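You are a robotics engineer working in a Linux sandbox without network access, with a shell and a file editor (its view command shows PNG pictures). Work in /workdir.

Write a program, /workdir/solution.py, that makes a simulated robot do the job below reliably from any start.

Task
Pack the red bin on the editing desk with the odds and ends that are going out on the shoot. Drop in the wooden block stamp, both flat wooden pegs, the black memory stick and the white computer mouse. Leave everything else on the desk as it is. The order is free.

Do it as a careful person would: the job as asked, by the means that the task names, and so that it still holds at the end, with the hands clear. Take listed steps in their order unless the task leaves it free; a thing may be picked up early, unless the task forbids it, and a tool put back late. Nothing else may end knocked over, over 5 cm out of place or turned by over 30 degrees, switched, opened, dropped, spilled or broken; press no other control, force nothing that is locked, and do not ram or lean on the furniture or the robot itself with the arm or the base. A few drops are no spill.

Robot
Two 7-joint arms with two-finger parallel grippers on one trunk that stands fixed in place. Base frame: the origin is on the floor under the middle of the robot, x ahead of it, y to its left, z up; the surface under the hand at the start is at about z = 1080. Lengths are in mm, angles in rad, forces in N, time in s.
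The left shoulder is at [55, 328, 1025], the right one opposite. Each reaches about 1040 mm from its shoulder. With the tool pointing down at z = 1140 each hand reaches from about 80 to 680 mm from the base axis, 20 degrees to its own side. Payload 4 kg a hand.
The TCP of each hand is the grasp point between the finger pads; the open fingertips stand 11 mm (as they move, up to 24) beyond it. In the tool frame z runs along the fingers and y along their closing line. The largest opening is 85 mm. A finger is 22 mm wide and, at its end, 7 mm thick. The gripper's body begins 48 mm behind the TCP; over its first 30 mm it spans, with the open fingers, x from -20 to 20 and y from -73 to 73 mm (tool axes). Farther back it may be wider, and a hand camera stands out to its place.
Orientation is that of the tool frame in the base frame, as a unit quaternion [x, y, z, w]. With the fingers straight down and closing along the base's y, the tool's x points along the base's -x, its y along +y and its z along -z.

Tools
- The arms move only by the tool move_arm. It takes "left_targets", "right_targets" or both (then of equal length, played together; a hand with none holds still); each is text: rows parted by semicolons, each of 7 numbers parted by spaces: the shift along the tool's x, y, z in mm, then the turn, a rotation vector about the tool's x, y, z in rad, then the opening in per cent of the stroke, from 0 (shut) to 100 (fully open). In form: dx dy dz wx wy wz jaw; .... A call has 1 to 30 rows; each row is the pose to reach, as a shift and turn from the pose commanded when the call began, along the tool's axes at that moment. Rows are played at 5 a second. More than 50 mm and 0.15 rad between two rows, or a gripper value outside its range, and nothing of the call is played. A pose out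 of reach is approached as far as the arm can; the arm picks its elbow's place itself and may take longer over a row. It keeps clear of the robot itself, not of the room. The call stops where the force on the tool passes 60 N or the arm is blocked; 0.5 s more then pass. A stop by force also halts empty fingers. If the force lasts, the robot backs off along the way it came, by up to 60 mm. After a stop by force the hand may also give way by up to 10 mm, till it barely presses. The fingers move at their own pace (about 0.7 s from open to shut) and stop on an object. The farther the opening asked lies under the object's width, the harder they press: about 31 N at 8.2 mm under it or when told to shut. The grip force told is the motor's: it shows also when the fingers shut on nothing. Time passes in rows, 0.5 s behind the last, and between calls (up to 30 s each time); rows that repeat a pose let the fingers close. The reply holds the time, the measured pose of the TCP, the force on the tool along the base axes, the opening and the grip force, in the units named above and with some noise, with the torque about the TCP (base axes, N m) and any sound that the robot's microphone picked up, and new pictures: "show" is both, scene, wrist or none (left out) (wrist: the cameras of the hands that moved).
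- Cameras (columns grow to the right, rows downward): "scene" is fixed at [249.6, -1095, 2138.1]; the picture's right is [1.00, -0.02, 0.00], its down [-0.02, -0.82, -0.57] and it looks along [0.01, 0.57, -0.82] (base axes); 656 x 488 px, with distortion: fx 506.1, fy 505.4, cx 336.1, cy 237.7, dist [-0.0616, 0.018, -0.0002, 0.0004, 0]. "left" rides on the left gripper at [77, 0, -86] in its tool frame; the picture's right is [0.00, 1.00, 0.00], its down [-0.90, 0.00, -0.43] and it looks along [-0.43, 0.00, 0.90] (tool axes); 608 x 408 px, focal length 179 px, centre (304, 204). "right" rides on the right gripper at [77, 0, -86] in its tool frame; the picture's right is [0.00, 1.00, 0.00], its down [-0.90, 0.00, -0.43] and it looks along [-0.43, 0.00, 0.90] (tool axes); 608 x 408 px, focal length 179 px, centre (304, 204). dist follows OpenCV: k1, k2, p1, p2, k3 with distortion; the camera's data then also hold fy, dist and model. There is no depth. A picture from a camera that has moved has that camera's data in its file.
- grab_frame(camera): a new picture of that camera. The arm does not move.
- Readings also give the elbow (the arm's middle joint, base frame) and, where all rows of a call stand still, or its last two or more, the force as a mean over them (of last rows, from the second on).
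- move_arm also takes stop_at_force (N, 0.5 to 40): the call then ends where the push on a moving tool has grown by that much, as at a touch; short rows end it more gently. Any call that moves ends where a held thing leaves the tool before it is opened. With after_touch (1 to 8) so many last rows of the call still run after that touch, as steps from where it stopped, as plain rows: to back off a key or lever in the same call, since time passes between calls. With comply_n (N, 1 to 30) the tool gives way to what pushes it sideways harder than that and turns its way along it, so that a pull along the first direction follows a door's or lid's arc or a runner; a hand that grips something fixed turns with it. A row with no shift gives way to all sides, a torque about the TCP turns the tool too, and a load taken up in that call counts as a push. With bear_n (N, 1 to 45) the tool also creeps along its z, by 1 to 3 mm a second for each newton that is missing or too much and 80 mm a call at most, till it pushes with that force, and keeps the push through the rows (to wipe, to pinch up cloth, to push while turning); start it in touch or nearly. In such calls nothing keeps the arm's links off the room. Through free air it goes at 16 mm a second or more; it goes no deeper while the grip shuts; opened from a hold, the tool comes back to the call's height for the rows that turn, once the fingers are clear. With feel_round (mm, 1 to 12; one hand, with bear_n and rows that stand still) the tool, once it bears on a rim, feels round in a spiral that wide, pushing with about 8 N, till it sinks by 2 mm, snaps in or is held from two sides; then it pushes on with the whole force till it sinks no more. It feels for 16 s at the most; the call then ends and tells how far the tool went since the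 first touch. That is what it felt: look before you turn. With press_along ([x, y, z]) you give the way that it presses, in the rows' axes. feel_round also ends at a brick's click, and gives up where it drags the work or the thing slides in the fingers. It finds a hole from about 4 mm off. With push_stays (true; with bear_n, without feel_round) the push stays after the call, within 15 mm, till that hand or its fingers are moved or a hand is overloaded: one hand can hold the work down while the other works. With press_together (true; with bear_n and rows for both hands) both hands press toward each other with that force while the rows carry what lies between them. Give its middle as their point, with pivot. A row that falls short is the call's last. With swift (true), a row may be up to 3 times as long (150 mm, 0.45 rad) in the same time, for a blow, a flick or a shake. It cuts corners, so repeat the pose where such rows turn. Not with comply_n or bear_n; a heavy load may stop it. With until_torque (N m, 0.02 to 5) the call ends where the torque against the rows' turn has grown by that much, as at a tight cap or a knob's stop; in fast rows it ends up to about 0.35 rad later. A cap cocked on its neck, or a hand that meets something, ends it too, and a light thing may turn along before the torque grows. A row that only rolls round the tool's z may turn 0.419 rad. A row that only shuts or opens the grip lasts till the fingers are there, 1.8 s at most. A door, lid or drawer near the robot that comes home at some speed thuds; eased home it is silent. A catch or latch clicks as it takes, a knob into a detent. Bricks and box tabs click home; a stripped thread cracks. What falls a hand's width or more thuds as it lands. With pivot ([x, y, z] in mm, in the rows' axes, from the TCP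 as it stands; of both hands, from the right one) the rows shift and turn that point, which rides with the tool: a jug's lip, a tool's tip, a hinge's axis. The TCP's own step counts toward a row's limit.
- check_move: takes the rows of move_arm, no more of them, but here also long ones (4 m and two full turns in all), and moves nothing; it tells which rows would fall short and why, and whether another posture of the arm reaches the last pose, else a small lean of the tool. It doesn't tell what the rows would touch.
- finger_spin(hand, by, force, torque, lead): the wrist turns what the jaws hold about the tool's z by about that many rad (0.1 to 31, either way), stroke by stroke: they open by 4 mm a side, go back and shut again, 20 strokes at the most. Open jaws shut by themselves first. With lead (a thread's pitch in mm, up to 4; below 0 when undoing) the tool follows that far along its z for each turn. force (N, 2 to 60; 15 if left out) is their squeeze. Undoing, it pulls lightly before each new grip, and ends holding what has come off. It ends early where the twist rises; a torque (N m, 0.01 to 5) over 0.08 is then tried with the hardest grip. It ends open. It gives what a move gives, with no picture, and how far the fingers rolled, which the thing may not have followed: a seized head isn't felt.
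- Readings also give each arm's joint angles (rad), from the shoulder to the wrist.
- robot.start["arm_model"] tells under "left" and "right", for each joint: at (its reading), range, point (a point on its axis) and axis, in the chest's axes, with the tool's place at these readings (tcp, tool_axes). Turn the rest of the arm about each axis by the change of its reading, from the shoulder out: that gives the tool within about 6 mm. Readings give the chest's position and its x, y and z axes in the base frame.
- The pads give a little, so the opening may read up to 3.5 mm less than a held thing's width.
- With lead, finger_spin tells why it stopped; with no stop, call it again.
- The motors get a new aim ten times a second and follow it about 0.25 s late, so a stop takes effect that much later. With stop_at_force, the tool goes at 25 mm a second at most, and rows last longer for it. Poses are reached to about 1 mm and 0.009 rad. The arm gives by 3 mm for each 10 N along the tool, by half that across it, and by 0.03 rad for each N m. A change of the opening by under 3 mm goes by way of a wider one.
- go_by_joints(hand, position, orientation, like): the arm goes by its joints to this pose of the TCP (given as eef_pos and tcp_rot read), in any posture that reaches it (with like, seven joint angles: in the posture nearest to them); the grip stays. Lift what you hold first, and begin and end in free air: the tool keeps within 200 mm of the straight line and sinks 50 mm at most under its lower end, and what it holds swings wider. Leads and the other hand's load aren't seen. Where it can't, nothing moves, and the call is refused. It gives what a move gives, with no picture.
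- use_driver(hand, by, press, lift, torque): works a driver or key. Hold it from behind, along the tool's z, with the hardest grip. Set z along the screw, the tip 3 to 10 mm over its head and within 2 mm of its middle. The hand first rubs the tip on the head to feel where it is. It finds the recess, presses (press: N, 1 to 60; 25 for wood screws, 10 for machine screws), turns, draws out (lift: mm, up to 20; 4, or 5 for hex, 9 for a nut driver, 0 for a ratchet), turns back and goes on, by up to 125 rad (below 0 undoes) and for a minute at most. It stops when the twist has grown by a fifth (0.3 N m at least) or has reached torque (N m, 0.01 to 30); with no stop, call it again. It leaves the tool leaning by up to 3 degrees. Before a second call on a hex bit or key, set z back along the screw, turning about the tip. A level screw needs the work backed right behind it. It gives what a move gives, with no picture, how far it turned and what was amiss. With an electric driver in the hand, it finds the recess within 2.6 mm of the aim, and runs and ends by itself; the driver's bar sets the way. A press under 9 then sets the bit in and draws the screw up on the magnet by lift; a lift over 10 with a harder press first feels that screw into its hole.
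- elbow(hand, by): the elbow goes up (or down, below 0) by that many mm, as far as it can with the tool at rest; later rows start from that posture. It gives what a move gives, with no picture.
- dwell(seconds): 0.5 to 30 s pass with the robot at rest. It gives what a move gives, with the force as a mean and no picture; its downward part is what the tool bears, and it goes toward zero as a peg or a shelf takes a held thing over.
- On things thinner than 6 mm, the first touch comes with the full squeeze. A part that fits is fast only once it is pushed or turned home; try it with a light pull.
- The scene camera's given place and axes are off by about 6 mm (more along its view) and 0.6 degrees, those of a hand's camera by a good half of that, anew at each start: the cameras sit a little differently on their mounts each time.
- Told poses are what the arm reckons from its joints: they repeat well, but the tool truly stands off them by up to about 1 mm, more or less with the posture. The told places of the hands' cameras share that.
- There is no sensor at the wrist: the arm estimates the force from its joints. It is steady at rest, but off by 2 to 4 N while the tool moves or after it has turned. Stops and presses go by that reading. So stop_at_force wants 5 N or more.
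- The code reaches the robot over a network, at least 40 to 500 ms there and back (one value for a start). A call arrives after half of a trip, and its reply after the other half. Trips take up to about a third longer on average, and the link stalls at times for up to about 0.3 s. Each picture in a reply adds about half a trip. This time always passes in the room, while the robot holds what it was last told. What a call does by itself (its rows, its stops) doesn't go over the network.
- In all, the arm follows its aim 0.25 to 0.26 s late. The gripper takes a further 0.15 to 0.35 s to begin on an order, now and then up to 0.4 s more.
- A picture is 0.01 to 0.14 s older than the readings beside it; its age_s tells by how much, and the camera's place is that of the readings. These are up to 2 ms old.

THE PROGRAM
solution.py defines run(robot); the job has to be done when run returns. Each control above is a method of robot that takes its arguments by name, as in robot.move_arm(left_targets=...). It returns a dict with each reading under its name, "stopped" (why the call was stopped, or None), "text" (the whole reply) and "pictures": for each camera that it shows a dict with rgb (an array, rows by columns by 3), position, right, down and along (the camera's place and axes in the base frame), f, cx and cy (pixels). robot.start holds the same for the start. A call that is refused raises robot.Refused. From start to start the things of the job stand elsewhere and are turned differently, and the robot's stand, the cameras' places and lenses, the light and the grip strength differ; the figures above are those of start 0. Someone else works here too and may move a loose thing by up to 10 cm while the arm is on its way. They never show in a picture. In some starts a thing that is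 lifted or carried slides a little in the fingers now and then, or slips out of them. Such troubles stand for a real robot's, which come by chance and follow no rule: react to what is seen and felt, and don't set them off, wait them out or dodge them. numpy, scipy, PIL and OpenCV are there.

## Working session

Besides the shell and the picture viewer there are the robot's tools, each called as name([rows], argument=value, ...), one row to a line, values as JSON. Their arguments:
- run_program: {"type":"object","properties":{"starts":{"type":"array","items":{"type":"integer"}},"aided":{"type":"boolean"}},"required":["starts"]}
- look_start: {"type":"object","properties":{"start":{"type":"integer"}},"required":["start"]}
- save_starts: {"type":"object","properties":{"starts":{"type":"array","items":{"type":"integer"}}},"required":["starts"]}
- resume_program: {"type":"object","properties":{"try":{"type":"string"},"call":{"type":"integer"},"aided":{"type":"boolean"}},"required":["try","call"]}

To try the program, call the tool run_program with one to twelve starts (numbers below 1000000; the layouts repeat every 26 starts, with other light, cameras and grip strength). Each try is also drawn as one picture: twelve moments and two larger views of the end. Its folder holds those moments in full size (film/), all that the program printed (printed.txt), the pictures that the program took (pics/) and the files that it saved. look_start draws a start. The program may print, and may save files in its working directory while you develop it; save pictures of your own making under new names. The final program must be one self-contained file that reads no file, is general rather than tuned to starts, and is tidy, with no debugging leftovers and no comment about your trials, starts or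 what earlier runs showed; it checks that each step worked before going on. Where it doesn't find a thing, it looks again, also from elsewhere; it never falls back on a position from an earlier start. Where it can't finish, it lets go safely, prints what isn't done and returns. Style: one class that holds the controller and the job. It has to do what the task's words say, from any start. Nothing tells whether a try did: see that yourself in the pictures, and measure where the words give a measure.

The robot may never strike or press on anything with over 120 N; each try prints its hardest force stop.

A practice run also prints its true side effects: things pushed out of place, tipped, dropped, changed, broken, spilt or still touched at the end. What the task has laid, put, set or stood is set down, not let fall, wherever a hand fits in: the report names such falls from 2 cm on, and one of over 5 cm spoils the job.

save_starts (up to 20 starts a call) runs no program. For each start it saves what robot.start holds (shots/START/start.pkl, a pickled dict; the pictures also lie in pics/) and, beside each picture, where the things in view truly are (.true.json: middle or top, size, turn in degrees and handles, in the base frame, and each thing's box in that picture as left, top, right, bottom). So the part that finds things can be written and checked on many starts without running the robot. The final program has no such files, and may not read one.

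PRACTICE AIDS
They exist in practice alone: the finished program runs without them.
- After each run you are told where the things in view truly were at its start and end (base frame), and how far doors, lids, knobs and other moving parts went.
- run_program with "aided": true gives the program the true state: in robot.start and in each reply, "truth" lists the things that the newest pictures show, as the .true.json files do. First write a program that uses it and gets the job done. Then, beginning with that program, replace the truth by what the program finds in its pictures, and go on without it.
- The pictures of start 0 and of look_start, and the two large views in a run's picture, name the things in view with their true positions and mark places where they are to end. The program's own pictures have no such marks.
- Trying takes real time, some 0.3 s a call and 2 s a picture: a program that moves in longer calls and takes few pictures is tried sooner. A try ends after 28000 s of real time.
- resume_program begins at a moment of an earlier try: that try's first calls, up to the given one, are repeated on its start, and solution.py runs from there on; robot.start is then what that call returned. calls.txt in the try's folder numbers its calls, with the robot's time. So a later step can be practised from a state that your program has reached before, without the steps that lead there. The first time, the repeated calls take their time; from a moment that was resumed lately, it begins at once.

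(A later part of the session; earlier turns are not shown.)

```bash
cd /workdir && md5sum solution.py final_v2.py && wc -l solution.py && grep -n -i -E "truth|open\(|pickle|np\.load|imread|imwrite|np\.save" solution.py; grep -n "^class \|^def " solution.py; ls runs | tail -14; for d in runs/028_* runs/029_*; do echo "== $d"; cat $d/printed.txt | tail -5; wc -l < $d/calls.txt; done
```

```text
872823084be33fc296b389f2dbd932e8  solution.py
872823084be33fc296b389f2dbd932e8  final_v2.py
1292 solution.py
84:class BinPacker:
1291:def run(robot):
027_start2039
027_start2065
028_start3027
028_start3028
028_start3029
028_start3030
028_start3031
028_start3032
029_start3033
029_start3034
029_start3035
029_start3036
029_start3037
029_start3038
== runs/028_start3027
All five things are in the bin.
129
== runs/028_start3028
All five things are in the bin.
140
== runs/028_start3029
All five things are in the bin.
148
== runs/028_start3030
All five things are in the bin.
129
== runs/028_start3031
All five things are in the bin.
129
== runs/028_start3032
All five things are in the bin.
136
== runs/029_start3033
All five things are in the bin.
140
== runs/029_start3034
All five things are in the bin.
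154
== runs/029_start3035
All five things are in the bin.
130
== runs/029_start3036
All five things are in the bin.
140
== runs/029_start3037
All five things are in the bin.
125
== runs/029_start3038
All five things are in the bin.
128
```

View /workdir/runs/029_start3034/film.png

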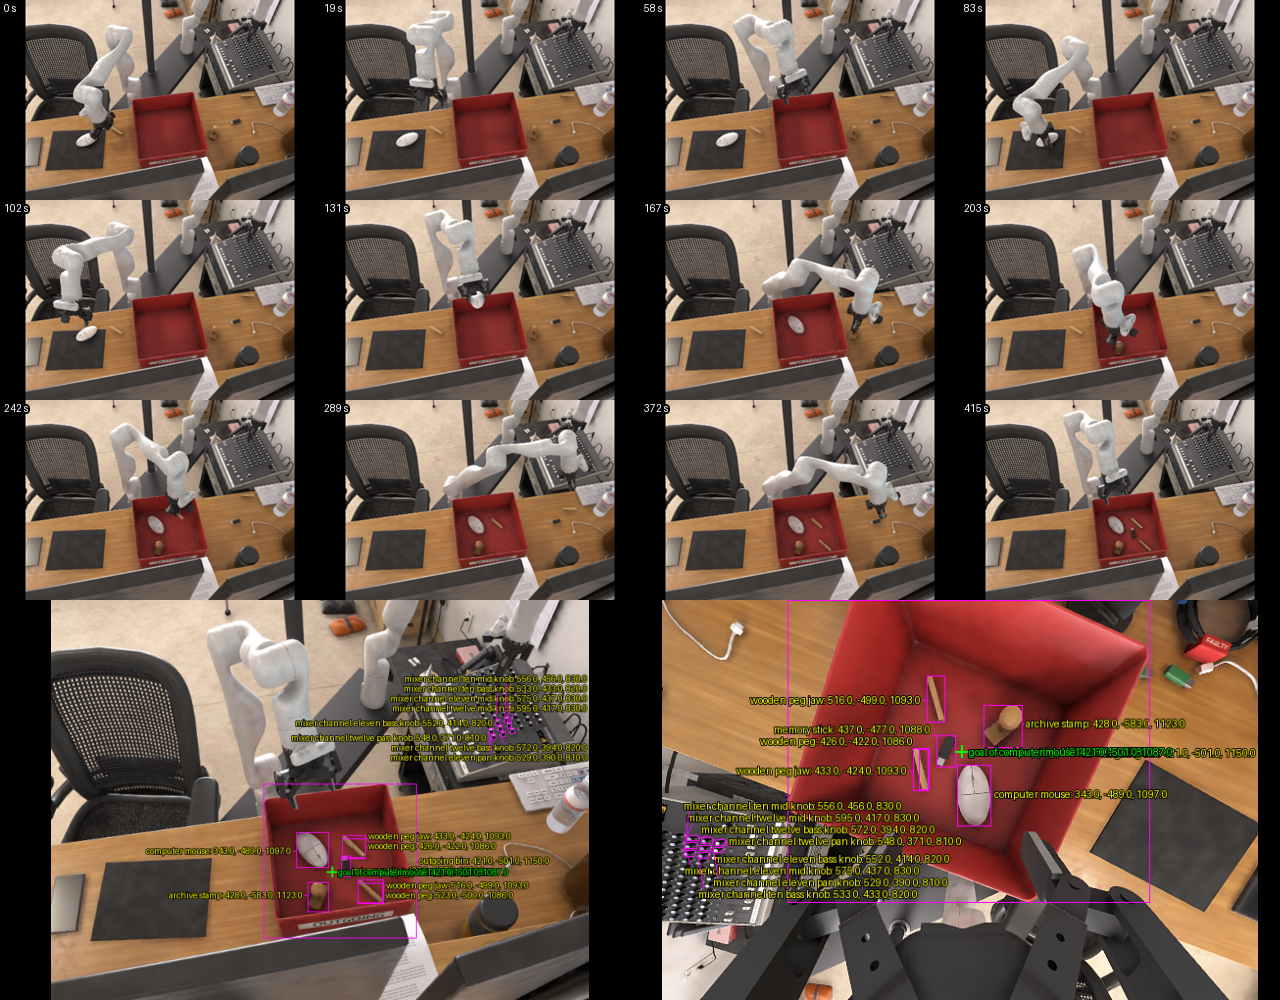

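```bash
cd /workdir && ls runs/029_start3034; cut -c1-230 runs/029_start3034/calls.txt | sed -n 1,70p
```

```text
calls.txt
film
film.png
pics
printed.txt
solution.py
1 2.3 s go_by_joints
2 4.3 s go_by_joints
3 6.3 s go_by_joints
4 8.2 s go_by_joints
5 10.0 s go_by_joints
6 10.2 s grab_frame
7 10.7 s grab_frame
8 15.4 s move_arm
9 15.6 s grab_frame
10 18.9 s move_arm
11 19.0 s grab_frame
12 21.8 s move_arm
13 21.9 s grab_frame
14 25.1 s move_arm
15 25.3 s grab_frame
16 29.1 s move_arm
17 29.3 s grab_frame
18 33.9 s move_arm
19 36.2 s go_by_joints
20 36.4 s grab_frame
21 41.4 s move_arm
22 41.5 s grab_frame
23 46.0 s move_arm
24 46.1 s grab_frame
25 58.0 s move_arm
26 60.6 s go_by_joints
27 60.8 s grab_frame
28 66.7 s move_arm
29 74.4 s move_arm
30 74.5 s grab_frame
31 79.0 s move_arm
32 82.6 s move_arm
33 83.7 s move_arm
34 86.0 s move_arm
35 89.0 s move_arm
36 95.0 s move_arm
37 97.1 s move_arm
38 97.4 s grab_frame
39 102.3 s move_arm
40 102.5 s grab_frame
41 107.3 s move_arm
42 110.9 s move_arm
43 111.1 s grab_frame
44 115.6 s move_arm
45 119.4 s move_arm
46 120.5 s move_arm
47 122.6 s move_arm
48 125.1 s move_arm
49 130.5 s move_arm
50 130.7 s grab_frame
51 133.8 s move_arm
52 137.5 s move_arm
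53 141.4 s move_arm
54 144.2 s move_arm
55 145.3 s move_arm
56 146.8 s move_arm
57 149.3 s move_arm
58 152.2 s move_arm
59 153.7 s move_arm
60 153.8 s grab_frame
61 159.5 s move_arm
62 167.5 s move_arm
63 167.6 s grab_frame
64 171.1 s move_arm
65 173.7 s move_arm
66 175.4 s move_arm
67 177.3 s move_arm
68 182.7 s move_arm
69 182.9 s grab_frame
70 185.0 s move_arm
```

```bash
cd /workdir && grep -n "    def " solution.py; sed -n 900,1292p solution.py
```

```text
87:    def __init__(self, robot):
106:    def unit(vectors):
110:    def flat_axes(yaw):
115:    def at_height(places, height):
120:    def tool_axes(poses):
127:    def lean_of(self, direction):
132:    def poses_of(self, axes, rough):
140:    def tip_length(opening):
144:    def finger_balls(self, opening):
156:    def hand_balls(self, opening):
166:    def make_view(self, picture, opening=None):
189:    def channels(view, blur):
194:    def blot(view, mask, balls):
204:    def remounted(view, error):
210:    def project(view, points):
219:    def back_project(view, pixels, height):
229:    def sample(self, view, image, points, outside=0):
240:    def bin_outline(self, places, pose):
246:    def fit_bin(self, views):
266:        def misses(pose):
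269:        def cost(pose, scale):
289:    def mark_colours(self, view):
330:    def colours_at(self, view, part, points):
336:    def edge_map(view, channel):
344:    def find_desk_edge(self, views):
362:    def on_desk(self, places):
365:    def from_desk(self, places):
368:    def desk_grid(self, low, high, step):
373:    def calibrate(self, views):
394:        def misses(error):
416:    def outline(part, slope, height):
434:    def match(self, view, part, poses):
458:    def joint_match(self, views, part, poses):
467:    def seeds(self, view, part):
503:    def credit(self, kind, place):
508:    def detect(self, views, kind):
534:    def gone(self, thing, views):
543:    def overlap(self, one, other):
546:    def distinct(self, things):
554:    def sure_things(self):
557:    def forget(self, thing):
560:    def update(self, views):
575:    def map_clutter(self, views):
604:    def clutter_distance(self, points):
612:    def arm_shape(self, poses, axes):
632:    def wrap(angle):
635:    def bearing(self, points):
640:    def box_distance(self, points, thing):
648:    def from_wall(self, points):
654:    def wall_gaps(self, poses, balls):
667:    def room_distance(self, points, without=None):
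677:    def gaps(self, limbs, balls, without=None):
690:    def clearance(self, poses, balls, without=None):
696:    def limbs_at(self, angles):
708:    def easy_pose(self, point, roll=0.0, lean=0.0):
717:    def moving_balls(self):
722:    def bend_path(seeds, scale, trouble):
727:        def knots_of(flat):
730:        def cost(flat):
741:    def plan_path(self, start, goal):
746:        def trouble(poses):
755:        def raised(pose):
761:    def plan_unfolding(self, start, goal):
770:        def trouble(angles):
787:    def best_choice(self, cost, low, high):
798:    def heading_poses(self, heading, tilt, pitch, place):
805:    def way_in(self, poses, slant, height):
812:    def way_cost(self, ways, balls, without=None):
820:    def grip_ways(self, thing, style, choices):
839:    def plan_grip(self, thing):
847:            def cost(choices):
860:    def grip_way(self, grip):
865:    def misses_at(self, thing):
868:    def thing_balls(self, thing):
877:    def plan_setting(self, thing, taken, opening):
886:        def ways_of(choices):
896:        def cost(choices):
911:    def choose_arm(self, hand):
918:    def read(self, name):
921:    def pose_point(self):
924:    def pose(self):
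932:    def roll(self):
936:    def steps(self, waypoints, step):
945:    def follow(self, waypoints, step=32.0, **options):
963:    def travel(self, goal):
978:    def set_jaws(self, opening):
983:    def shift(self, up, **options):
986:    def by_joints(self, point, axes, like):
995:    def plain_posture(self, bearing, roll=0.0):
999:    def unfold(self):
1009:    def raise_elbow(self):
1016:    def look(self, camera=None):
1025:    def look_from(self, place, height=230, roll=0.0):
1042:    def rise(self):
1046:    def find_bin(self):
1057:    def take_up_arm(self):
1066:    def locate_bin(self, views):
1079:    def bin_strayed(self, view):
1084:    def survey(self):
1094:    def look_into_bin(self, roll=0.0):
1105:    def newly_covered(self):
1116:    def search(self, places):
1124:    def ring(self, middle, radius):
1127:    def search_desk(self):
1132:    def look_again(self, thing):
1138:    def examine(self, thing):
1147:    def holding(self, style):
1150:    def touch_down(self, pose, beyond):
1155:    def withdraw(self, way):
1159:    def aim(self, grip):
1185:    def close_in(self, grip, way):
1202:    def carry(self, grip, taken, release):
1217:    def let_go(self):
1226:    def pack(self, grip):
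1258:    def work(self):
1280:    def do_job(self):
                     - np.linalg.norm(choices[:, :2], axis=-1) / 80 + 0.08 * roll ** 2)
            cells = ((points[..., :2] - self.bin[:2]) @ self.flat_axes(self.bin[2]).T - FLOOR[0, 0]) / FLOOR_STEP
            return value + 8 * ndimage.map_coordinates(crowd, cells.T, order=1).max(0)

        span = np.array([115, 115, np.pi, tip, tip])
        choice, _ = self.best_choice(cost, [*-span, 0], [*span, 1])
        ways, spots, _ = ways_of(choice[None])
        return ways[:, 0], Record(kind=thing.kind, place=spots[0], yaw=thing.yaw + choice[2])

    # ------------------------------------------------------------------ the arm

    def choose_arm(self, hand):
        self.hand = hand
        joints = self.robot.start["arm_model"][hand]
        self.shoulder = np.array(self.robot.start["chest position"]) + [*joints["point"][0][:2], 0]
        self.roll_sign = np.sign(joints["axis"][6][2])
        self.ahead = np.arctan2(*((self.pose_point() if self.bin is None else self.bin) - self.shoulder)[1::-1])

    def read(self, name):
        return self.state[f"{self.hand}_{name}"]

    def pose_point(self):
        return np.array(self.read("eef_pos"), float)

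    def pose(self):
        """The measured pose, its spin counted on as the last joint has it."""
        axes = Rotation.from_quat(self.read("tcp_rot")).as_matrix()
        joints = self.read("joint angles")
        roll = joints[6] if joints[5] > 0 else self.wrap(joints[6] + np.pi)
        rough = self.bearing(self.pose_point() - HAND * axes[:, 2]) + self.roll_sign * roll
        return self.poses_of(axes, rough) + [*self.pose_point(), 0, 0, 0]

    def roll(self):
        """The spin of the tool from where its camera is on the far side from the shoulder."""
        return self.pose()[5] - self.bearing(self.pose())

    def steps(self, waypoints, step):
        """The poses from here through the waypoints, no farther apart than `step`."""
        poses = [self.pose()]
        for goal in waypoints:
            change = goal - poses[-1]
            count = max(np.linalg.norm(change[:3]) / step, np.linalg.norm(change[3:]) / 0.1, 1)
            poses.extend(np.linspace(poses[-1], goal, int(np.ceil(count)) + 1)[1:])
        return np.array(poses[1:])

    def follow(self, waypoints, step=32.0, **options):
        """Moves through the waypoints; tells whether it went on to the end unhindered."""
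        if not len(waypoints):
            return True
        poses = self.steps([*waypoints, waypoints[-1]], step)
        for part in np.array_split(poses, -(-len(poses) // 24)):
            here = self.pose()
            back = self.tool_axes(here).T
            rows = np.column_stack([(part[:, :3] - here[:3]) @ back.T,
                                    Rotation.from_matrix(back @ self.tool_axes(part)).as_rotvec(),
                                    np.full(len(part), 100 * self.opening / STROKE)])
            text = ";".join(" ".join(f"{value:.4f}" for value in row) for row in rows)
            self.state = self.robot.move_arm(**{f"{self.hand}_targets": text}, show="none", **options)
            miss = self.pose() - part[-1]
            if self.state["stopped"] or np.linalg.norm(miss[:3]) > 12 or np.linalg.norm(miss[3:]) > 0.045:
                return False
        return True

    def travel(self, goal):
        """Goes to a pose round whatever is known to stand in the way; tells whether it got there.
        It feels its way where the room is tight, and from where it sinks below the bin's rim."""
        balls = self.moving_balls()
        waypoints = self.plan_path(self.pose(), goal)
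        closely = self.steps(waypoints, 4)
        room, wall = self.clearance(closely, balls)[0].min(-1), self.wall_gaps(closely, balls)
        gap = room.min()
        if gap < min(room[0], 0) - 20 or wall.min() < min(wall[0], wall[-1], 4) - 3:
            return False
        poses = self.steps(waypoints, np.interp(gap, [5, 25], [10, 30]))
        heights = self.clearance(poses, balls)[1][:, :len(balls)].min(-1)
        free = np.flatnonzero((heights > BIN_HEIGHT + 5) & (gap > 0)).max(initial=-1) + 1
        return self.follow(poses[:free]) and self.follow(poses[free:], stop_at_force=12)

    def set_jaws(self, opening):
        self.opening = opening
        rows = ";".join([f"0 0 0 0 0 0 {100 * opening / STROKE:.2f}"] * 2)
        self.state = self.robot.move_arm(**{f"{self.hand}_targets": rows}, show="none")

    def shift(self, up, **options):
        return self.follow([self.pose() + [0, 0, up, 0, 0, 0]], **options)

    def by_joints(self, point, axes, like):
        """Goes by the joints to a pose, in the posture nearest to `like`; tells whether there was a way."""
        try:
            self.state = self.robot.go_by_joints(hand=self.hand, position=point.tolist(), like=like.tolist(),
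                                                 orientation=Rotation.from_matrix(axes).as_quat().tolist())
        except self.robot.Refused:
            return False
        return not self.state["stopped"]

    def plain_posture(self, bearing, roll=0.0):
        """Joint angles that hold the hand high toward this bearing, with the elbow at its highest."""
        return np.array([self.roll_sign * bearing, 0.0, 0.0, 0.92, 0.0, 1.86, self.roll_sign * roll])

    def unfold(self):
        """Brings the arm from any posture into the plain one before the bin; tells whether that worked."""
        goal = self.plain_posture(self.ahead)
        knots = self.plan_unfolding(np.array(self.read("joint angles")), goal)
        for start, end in zip(knots, knots[1:]):
            for angles in np.linspace(start, end, 2 + int(np.abs(end - start)[:6].max() / 0.6))[1:]:
                if not self.by_joints(*self.limbs_at(angles)[:2], angles):
                    return False
        return self.read("joint angles")[5] > 0

    def raise_elbow(self):
        """Brings an elbow that has drifted aside back to its highest place, where the plans take it to be."""
        pose = self.pose()
        axes = self.tool_axes(pose)
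        if np.linalg.norm(self.arm_shape(pose, axes)[0] - self.read("elbow")) > 0.75 * ELBOW_DRIFT:
            self.by_joints(pose[:3], axes, self.plain_posture(self.bearing(pose), self.roll()))

    def look(self, camera=None):
        """A new view from the hand's camera, or from the named one."""
        camera = camera or self.hand
        picture = self.robot.grab_frame(camera=camera)["pictures"][camera]
        view = self.make_view(picture, None if camera == "scene" else self.read("opening"))
        if self.bin is not None:
            self.mark_colours(view)
        return view

    def look_from(self, place, height=230, roll=0.0):
        """A view from over this place, or from as near to it as the arm reaches with room and ease."""
        away = place - self.shoulder[:2]
        away *= np.clip(np.linalg.norm(away), 300, 640) / np.linalg.norm(away)
        poses = np.array([self.easy_pose([*(self.shoulder[:2] + away), DESK + height + more], roll, lean=0.35)
                          for more in range(0, 140, 20)])
        balls = np.vstack([self.hand_balls(STROKE), self.load])
        gaps = self.clearance(poses, balls)[0].min(-1)
        arrived = self.travel(poses[np.argmax(np.minimum(gaps, MARGIN))])
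        if arrived and not len(self.load):
            self.raise_elbow()
            if self.opening < STROKE:
                self.set_jaws(STROKE)
        return self.look()

    # ------------------------------------------------------------------ finding

    def rise(self):
        """Lifts the hand straight up, over the low things that may stand beside it."""
        return self.follow([self.easy_pose(self.pose()[:3] + 55 * UP, self.roll())], step=15)

    def find_bin(self):
        """Finds the bin in the scene picture, or else from either hand as it rises."""
        self.bin = self.fit_bin([self.make_view(self.robot.start["pictures"]["scene"])])
        for hand in ("left", "right") * 3:
            if self.bin is None:
                self.choose_arm(hand)
                self.rise()
                self.bin = self.fit_bin([self.look(), self.look("scene")])
        if self.bin is None:
            raise LookupError("the red bin is nowhere to be seen")

    def take_up_arm(self):
        """Brings the arm that is nearer to the bin up before it, in the plain posture."""
        self.choose_arm("left" if self.bin[1] > 0 else "right")
        for _ in range(4):
            if self.unfold():
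                return
            self.rise()
        raise LookupError("the arm finds no way up to the bin")

    def locate_bin(self, views):
        """Puts the bin, with all that is in it, where these views show it; gives how far off that is."""
        old, new = self.bin, self.fit_bin(views)
        if new is None or np.linalg.norm(new[:2] - old[:2]) > 200:
            return 0.0
        self.bin = new
        for thing in self.packed:
            thing.place = new[:2] + (thing.place - old[:2]) @ self.flat_axes(new[2] - old[2])
            thing.yaw += new[2] - old[2]
        for view in views:
            self.mark_colours(view)
        return np.linalg.norm((new - old) * [1, 1, BIN_HALF])

    def bin_strayed(self, view):
        """Whether a view that shows only part of the bin suggests that it was moved."""
        pose = self.fit_bin([view])
        return pose is not None and 20 < np.linalg.norm(pose[:2] - self.bin[:2]) < 125

    def survey(self):
        """Looks over the desk, and finds the bin, the things and the room round them."""
        views = [self.look()]
        self.locate_bin(views)
        self.find_desk_edge(views + [self.look("scene")])
        views = self.calibrate(views + [self.look_from(self.from_desk(station)) for station in STATIONS])
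        self.locate_bin(views)
        self.find_desk_edge(views)
        self.update(views)

    def look_into_bin(self, roll=0.0):
        """A view from over the bin, which is followed if it was moved; None if the hand didn't get there."""
        for _ in range(3):
            place = self.bin[:2] + 110 * self.unit(self.shoulder[:2] - self.bin[:2])
            view = self.look_from(place, BIN_HEIGHT + 80, roll)
            if self.bin_outline(view.eye[:2], self.bin) > 0:
                return None
            if self.locate_bin([view]) < 20:
                break
        return view

    def newly_covered(self):
        """Looks into the bin; gives the places on its floor that have been covered since the last such look."""
        view = self.look_into_bin() or self.look_into_bin()
        if view is None:
            return np.zeros((0, 2))
        floor = self.bin[:2] + FLOOR @ self.flat_axes(self.bin[2])
        covered = self.sample(view, view.clear & ~view.red, self.at_height(floor, DESK + BIN_FLOOR + 4)) > 0.5
        fresh = ndimage.binary_opening(covered & ~ndimage.binary_dilation(self.covered, iterations=3))
        self.covered = covered
        return floor[fresh]

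    def search(self, places):
        """Looks from one place after another, till all that is missing has been seen."""
        for place in places:
            if not Counter(self.missing) - Counter(thing.kind.name for thing in self.sure_things()):
                break
            place = self.from_desk(np.clip(self.on_desk(place), [-700, 30], [700, 330]))
            self.update([self.look_from(place, 200, self.random.uniform(-0.5, 0.5))])

    def ring(self, middle, radius):
        return middle + radius * self.flat_axes(self.random.uniform(0, 2) + np.arange(5) * 0.4 * np.pi)[0].T

    def search_desk(self):
        stations = self.from_desk(STATIONS + self.random.normal(size=(len(STATIONS), 2)) * 30)
        doubtful = [thing.place for thing in self.things if thing.score <= SURE]
        self.search([*doubtful, *stations, *self.ring(self.bin[:2], 220), *self.from_desk([(-650, 200), (600, 200)])])

    def look_again(self, thing):
        """Counts a miss at the thing's place, and looks for it anew from over there and round about."""
        self.forget(thing)
        self.misses.append(thing.place)
        self.search([thing.place, *self.ring(thing.place, 100)])

    def examine(self, thing):
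        """Takes a near look at a doubtful thing, and drops it if the doubt remains."""
        self.forget(thing)
        self.update([self.look_from(thing.place, 130)])
        if not any(self.overlap(thing, other) for other in self.sure_things()):
            self.misses += [thing.place] * (MOST_MISSES // 2)

    # ------------------------------------------------------------------ the job

    def holding(self, style):
        return 0.5 * style.width - 1 < self.read("opening") < 1.15 * style.width + 6

    def touch_down(self, pose, beyond):
        """Feels its way down to the pose and `beyond` it; gives how high over the pose it came to rest."""
        self.follow([pose - [0, 0, beyond, 0, 0, 0]], step=2, stop_at_force=6)
        return self.pose()[2] - pose[2]

    def withdraw(self, way):
        """Goes back up a way in, from wherever on it the hand is."""
        return self.follow(way[1::-1] if self.pose()[2] < way[1, 2] else way[:1], step=13)

    def aim(self, grip):
        """Goes over the thing, looks again and corrects the grip; tells whether that is still good."""
        thing, (way, gap) = grip.thing, self.grip_way(grip)
        self.opening = grip.style.opening
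        fits = self.wall_gaps(way, self.hand_balls(self.opening)).min() > -10
        view = self.look() if fits and self.travel(way[0]) else None
        if view is None or self.bin_strayed(view):
            self.misses.append(thing.place)
            self.look_into_bin()
            return False
        seen = [other for other in self.update([view]) if other.kind is thing.kind]
        near = [other for other in self.things
                if other.kind is thing.kind and np.linalg.norm(other.place - thing.place) < 16
                and (other.score > TRUSTED or any(self.overlap(other, shown) for shown in seen))]
        if not near:
            self.look_again(thing)
            return False
        grip.thing = near[0]
        if np.cos(grip.thing.yaw - thing.yaw) < 0:
            grip.choice[0] = 1 - grip.choice[0]
        turn = self.wrap(2 * (grip.thing.yaw - thing.yaw)) / 2
        if grip.style.twist > 1.5:
            grip.choice[1] -= turn
            turn = 0.0
        return abs(turn) < 0.25 and self.grip_way(grip)[1] > min(gap, 8) - 4

    def close_in(self, grip, way):
        """Lowers the fingers round the thing, to just over the desk, and shuts them; tells if they hold it."""
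        style = grip.style
        if not self.follow(way[:2], step=8, stop_at_force=8):
            return False
        if grip.thing.kind.level > 30:
            high = self.touch_down(way[2], 0)
        else:
            growth = self.tip_length(style.width) - self.tip_length(style.opening)
            spare = TIP_GAP - growth * self.tool_axes(way[2])[2, 2]
            high = self.touch_down(way[2], spare + 2) + spare
            self.shift(spare + max(-high, 0) + 0.5)
        if high > 6:
            return False
        self.set_jaws(0.0)
        return self.holding(style)

    def carry(self, grip, taken, release):
        """Brings the held thing down onto free floor in the bin. Gives the way that it came in by and
        the thing as it lies there, or None twice."""
        for _ in range(3):
            if self.holding(grip.style):
                self.look_into_bin(np.clip(self.roll(), -1.5, 1.5))
            if not self.holding(grip.style):
                break
            way, lying = self.plan_setting(grip.thing, taken, release)
            if self.travel(way[0]) and self.holding(grip.style):
                if self.follow(way[1:2], step=8, stop_at_force=8):
                    self.touch_down(way[2], 10)
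                return way, lying if self.holding(grip.style) else None
        return None, None

    def let_go(self):
        """Lowers what the hand may hold till it rests, opens the fingers and rises."""
        if len(self.load) and self.read("opening") > 3:
            self.shift(DESK + 15 - self.pose()[2], step=4, stop_at_force=6)
            self.set_jaws(min(self.read("opening") + 20, STROKE))
        self.load = self.load[:0]
        while self.pose()[2] < DESK + HOVER and self.rise():
            pass

    def pack(self, grip):
        """Takes a thing, sets it down in the bin and looks that it is there; if not, looks where it fell."""
        thing, style, (way, _) = grip.thing, grip.style, self.grip_way(grip)
        if not self.close_in(grip, way):
            self.set_jaws(style.opening)
            self.withdraw(way)
            self.look_again(thing)
            return
        self.forget(thing)
        thing.yaw += grip.choice[1] * (style.twist < 1.5)
        taken, release = self.pose(), min(style.width + 20, STROKE)
        self.load = self.thing_balls(thing)
        self.load[:, :3] = (self.load[:, :3] - taken[:3]) @ self.tool_axes(taken)
        self.withdraw(way)
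        way, lying = self.carry(grip, taken, release)
        parted = self.pose()[:2]
        if way is not None:
            self.shift(2)
            self.set_jaws(release)
            self.withdraw(way)
            self.load = self.load[:0]
        self.let_go()
        places = self.newly_covered()
        if len(places) * FLOOR_STEP ** 2 > 60:
            yaw = np.angle(np.sum(((places - places.mean(0)) @ [1, 1j]) ** 2)) / 2
            self.packed.append(lying or Record(kind=thing.kind, place=places.mean(0), yaw=yaw))
            self.missing.remove(thing.kind.name)
            self.things = [other for other in self.things if other.kind.name in self.missing]
        else:
            self.losses.append((thing.kind.name, parted))
            self.search([parted, *self.ring(parted, 130)])

    def work(self):
        """Surveys the desk, then packs one thing after another, the easiest first."""
        self.find_bin()
        self.take_up_arm()
        self.survey()
        self.search_desk()
        self.newly_covered()
        for _ in range(ATTEMPTS):
            things = [thing for thing in self.things if self.misses_at(thing) < MOST_MISSES]
            grips = [self.plan_grip(thing) for thing in things if thing.score > SURE]
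            if grips:
                grip = min(grips, key=lambda g: g.cost + 4 * self.misses_at(g.thing) - 40 * min(g.thing.score, TRUSTED))
                if self.aim(grip):
                    self.pack(grip)
            elif things:
                self.examine(things[0])
            elif self.missing and self.searches < SEARCHES:
                self.searches += 1
                self.search_desk()
            else:
                break

    def do_job(self):
        """Does the work, lets go safely if it has to stop, and tells what isn't done."""
        try:
            self.work()
        except (self.robot.Refused, LookupError, ValueError, cv2.error) as trouble:
            print(f"Had to stop: {trouble}")
            if self.hand:
                self.let_go()
        print(f"Not in the bin: {', '.join(self.missing)}." if self.missing else "All five things are in the bin.")


def run(robot):
    BinPacker(robot).do_job()
```

```bash
cd /workdir && ls runs/029_start3034/pics | grep png | tr '\n' ' '; echo; cat runs/029_start3034/pics/$(ls runs/029_start3034/pics | grep json | sed -n 14p); echo; ls runs/029_start3034/film
cat > /tmp/mont.py <<'E'
import sys,glob,os,cv2,numpy as np
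d=sys.argv[1]; lo=int(sys.argv[2])
fs=[f for f in sorted(glob.glob(d+'/pics/*.png')) if 'scene' not in f and int(os.path.basename(f).split('_')[0])>=lo]
ims=[]
for f in fs:
    im=cv2.resize(cv2.imread(f),(304,204),interpolation=cv2.INTER_AREA)
    cv2.putText(im,os.path.basename(f).split('_')[0],(4,18),0,0.6,(0,255,255),2)
    ims.append(im)
while len(ims)%5: ims.append(np.zeros_like(ims[0]))
cv2.imwrite(sys.argv[3],np.vstack([np.hstack(ims[i:i+5]) for i in range(0,len(ims),5)]))
print(len(fs))
E
for s in 028_start3028 028_start3029 028_start3032 029_start3033 029_start3034 029_start3036; do python3 /tmp/mont.py runs/$s 10 /tmp/m_$s.png; done
for d in runs/028_* runs/029_*; do echo -n "$d: "; awk '{printf "%s", ($4=="grab_frame")?"G":(($4=="move_arm")?".":"j")}' $d/calls.txt; echo; done
```

```text
000_left.png 000_right.png 000_scene.png 007_right.png 008_scene.png 010_right.png 013_right.png 015_right.png 018_right.png 020_right.png 024_right.png 027_right.png 029_right.png 033_right.png 038_right.png 049_right.png 052_right.png 056_right.png 065_right.png 078_right.png 082_right.png 089_right.png 101_right.png 105_right.png 113_right.png 125_right.png 129_right.png 140_right.png 144_right.png 153_right.png 165_right.png 169_right.png 176_right.png 187_right.png 
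{"position": [370.5, -473.4, 1407.7], "right": [-0.4201, -0.9075, -0.0034], "down": [-0.9033, 0.4177, 0.0977], "along": [-0.0872, 0.0441, -0.9952], "f": 178.9, "cx": 304.0, "cy": 204.0, "age_s": 0.079}
00_0s.png
01_19s.png
02_58s.png
03_83s.png
04_102s.png
05_131s.png
06_167s.png
07_203s.png
08_242s.png
09_289s.png
10_372s.png
11_415s.png
26
28
27
26
29
26
runs/028_start3027: jjjjjGG.G.G.G.G.G.G.jG.jG.jG..G......G.........G..G.....G.........G..G......G.........G..G......G.........G...G.......G.........G
runs/028_start3028: jjjjjGG.G.jG.G.G.jG.G.G.G.G..G......G.........G..G........G..G.......G........j.G..G......G.........G..G.....G.........G..G......G.........G
runs/028_start3029: jjjjjjjjjjGG.G.G.G.G.G.G.jG.G.jG.jG..G.....G.........G..G.......j.G...G......G.........G..G......G.........G..G......G.........G..G......G.........G
runs/028_start3030: jjjjjGG.G.jG.G.G.jG.G.G.G.G..G......G.........G..G......G.........G..G......G........j.G..G.......G.........G..G......G.........G
runs/028_start3031: jjjjjGG.G.jG.G.G.jG.G.G.G.jG..G......G.........G..G......G........j.G..G.......G.........G..G.....G.........G..G......G.........G
runs/028_start3032: jjjjjGG.jG.G.G.G.G.G.jG.G.G..G..G.jG..G......G.........G..G......G.........G..G.......G.........G..G.....G.........G..G......G.........G
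runs/029_start3033: jjjjjGG.G.G.G.G.G.jG.G.G.jG..G......G.........G..G......G.........G..G.......j.G..G......G.........G..G.....G.........G..G......G........j.G
runs/029_start3034: jjjjjGG.G.G.G.G.G.jG.G.G.jG..G.......G.G..G......G.........G..G.....G.........G..G......G.........G..G.......j.G..G.......G........j.G..G......G.........G
runs/029_start3035: jjjjjGG.jG.jG.G.G.jG.G.G.G.G..G......G.........G..G......G.........G..G......G.........G..G......G...........G..G......G.........G
runs/029_start3036: jjjjjGG.G.jG.G.G.jG.G.G.G.G..G.....G.........G..G........G..G......G.........G..G......G.........G..G......G.........G..G.......G..........G
runs/029_start3037: jjjjjGG.G.G.G.G.G.G.G.G.G..G......G.........G..G......G.........G..G......G.........G..G.....G.........G..G.......G.........G
runs/029_start3038: jjjjjGG.G.jG.G.G.jG.G.G.G.G..G.....G.........G..G......G.........G..G......G.........G..G......G..........G..G.......G.........G
```

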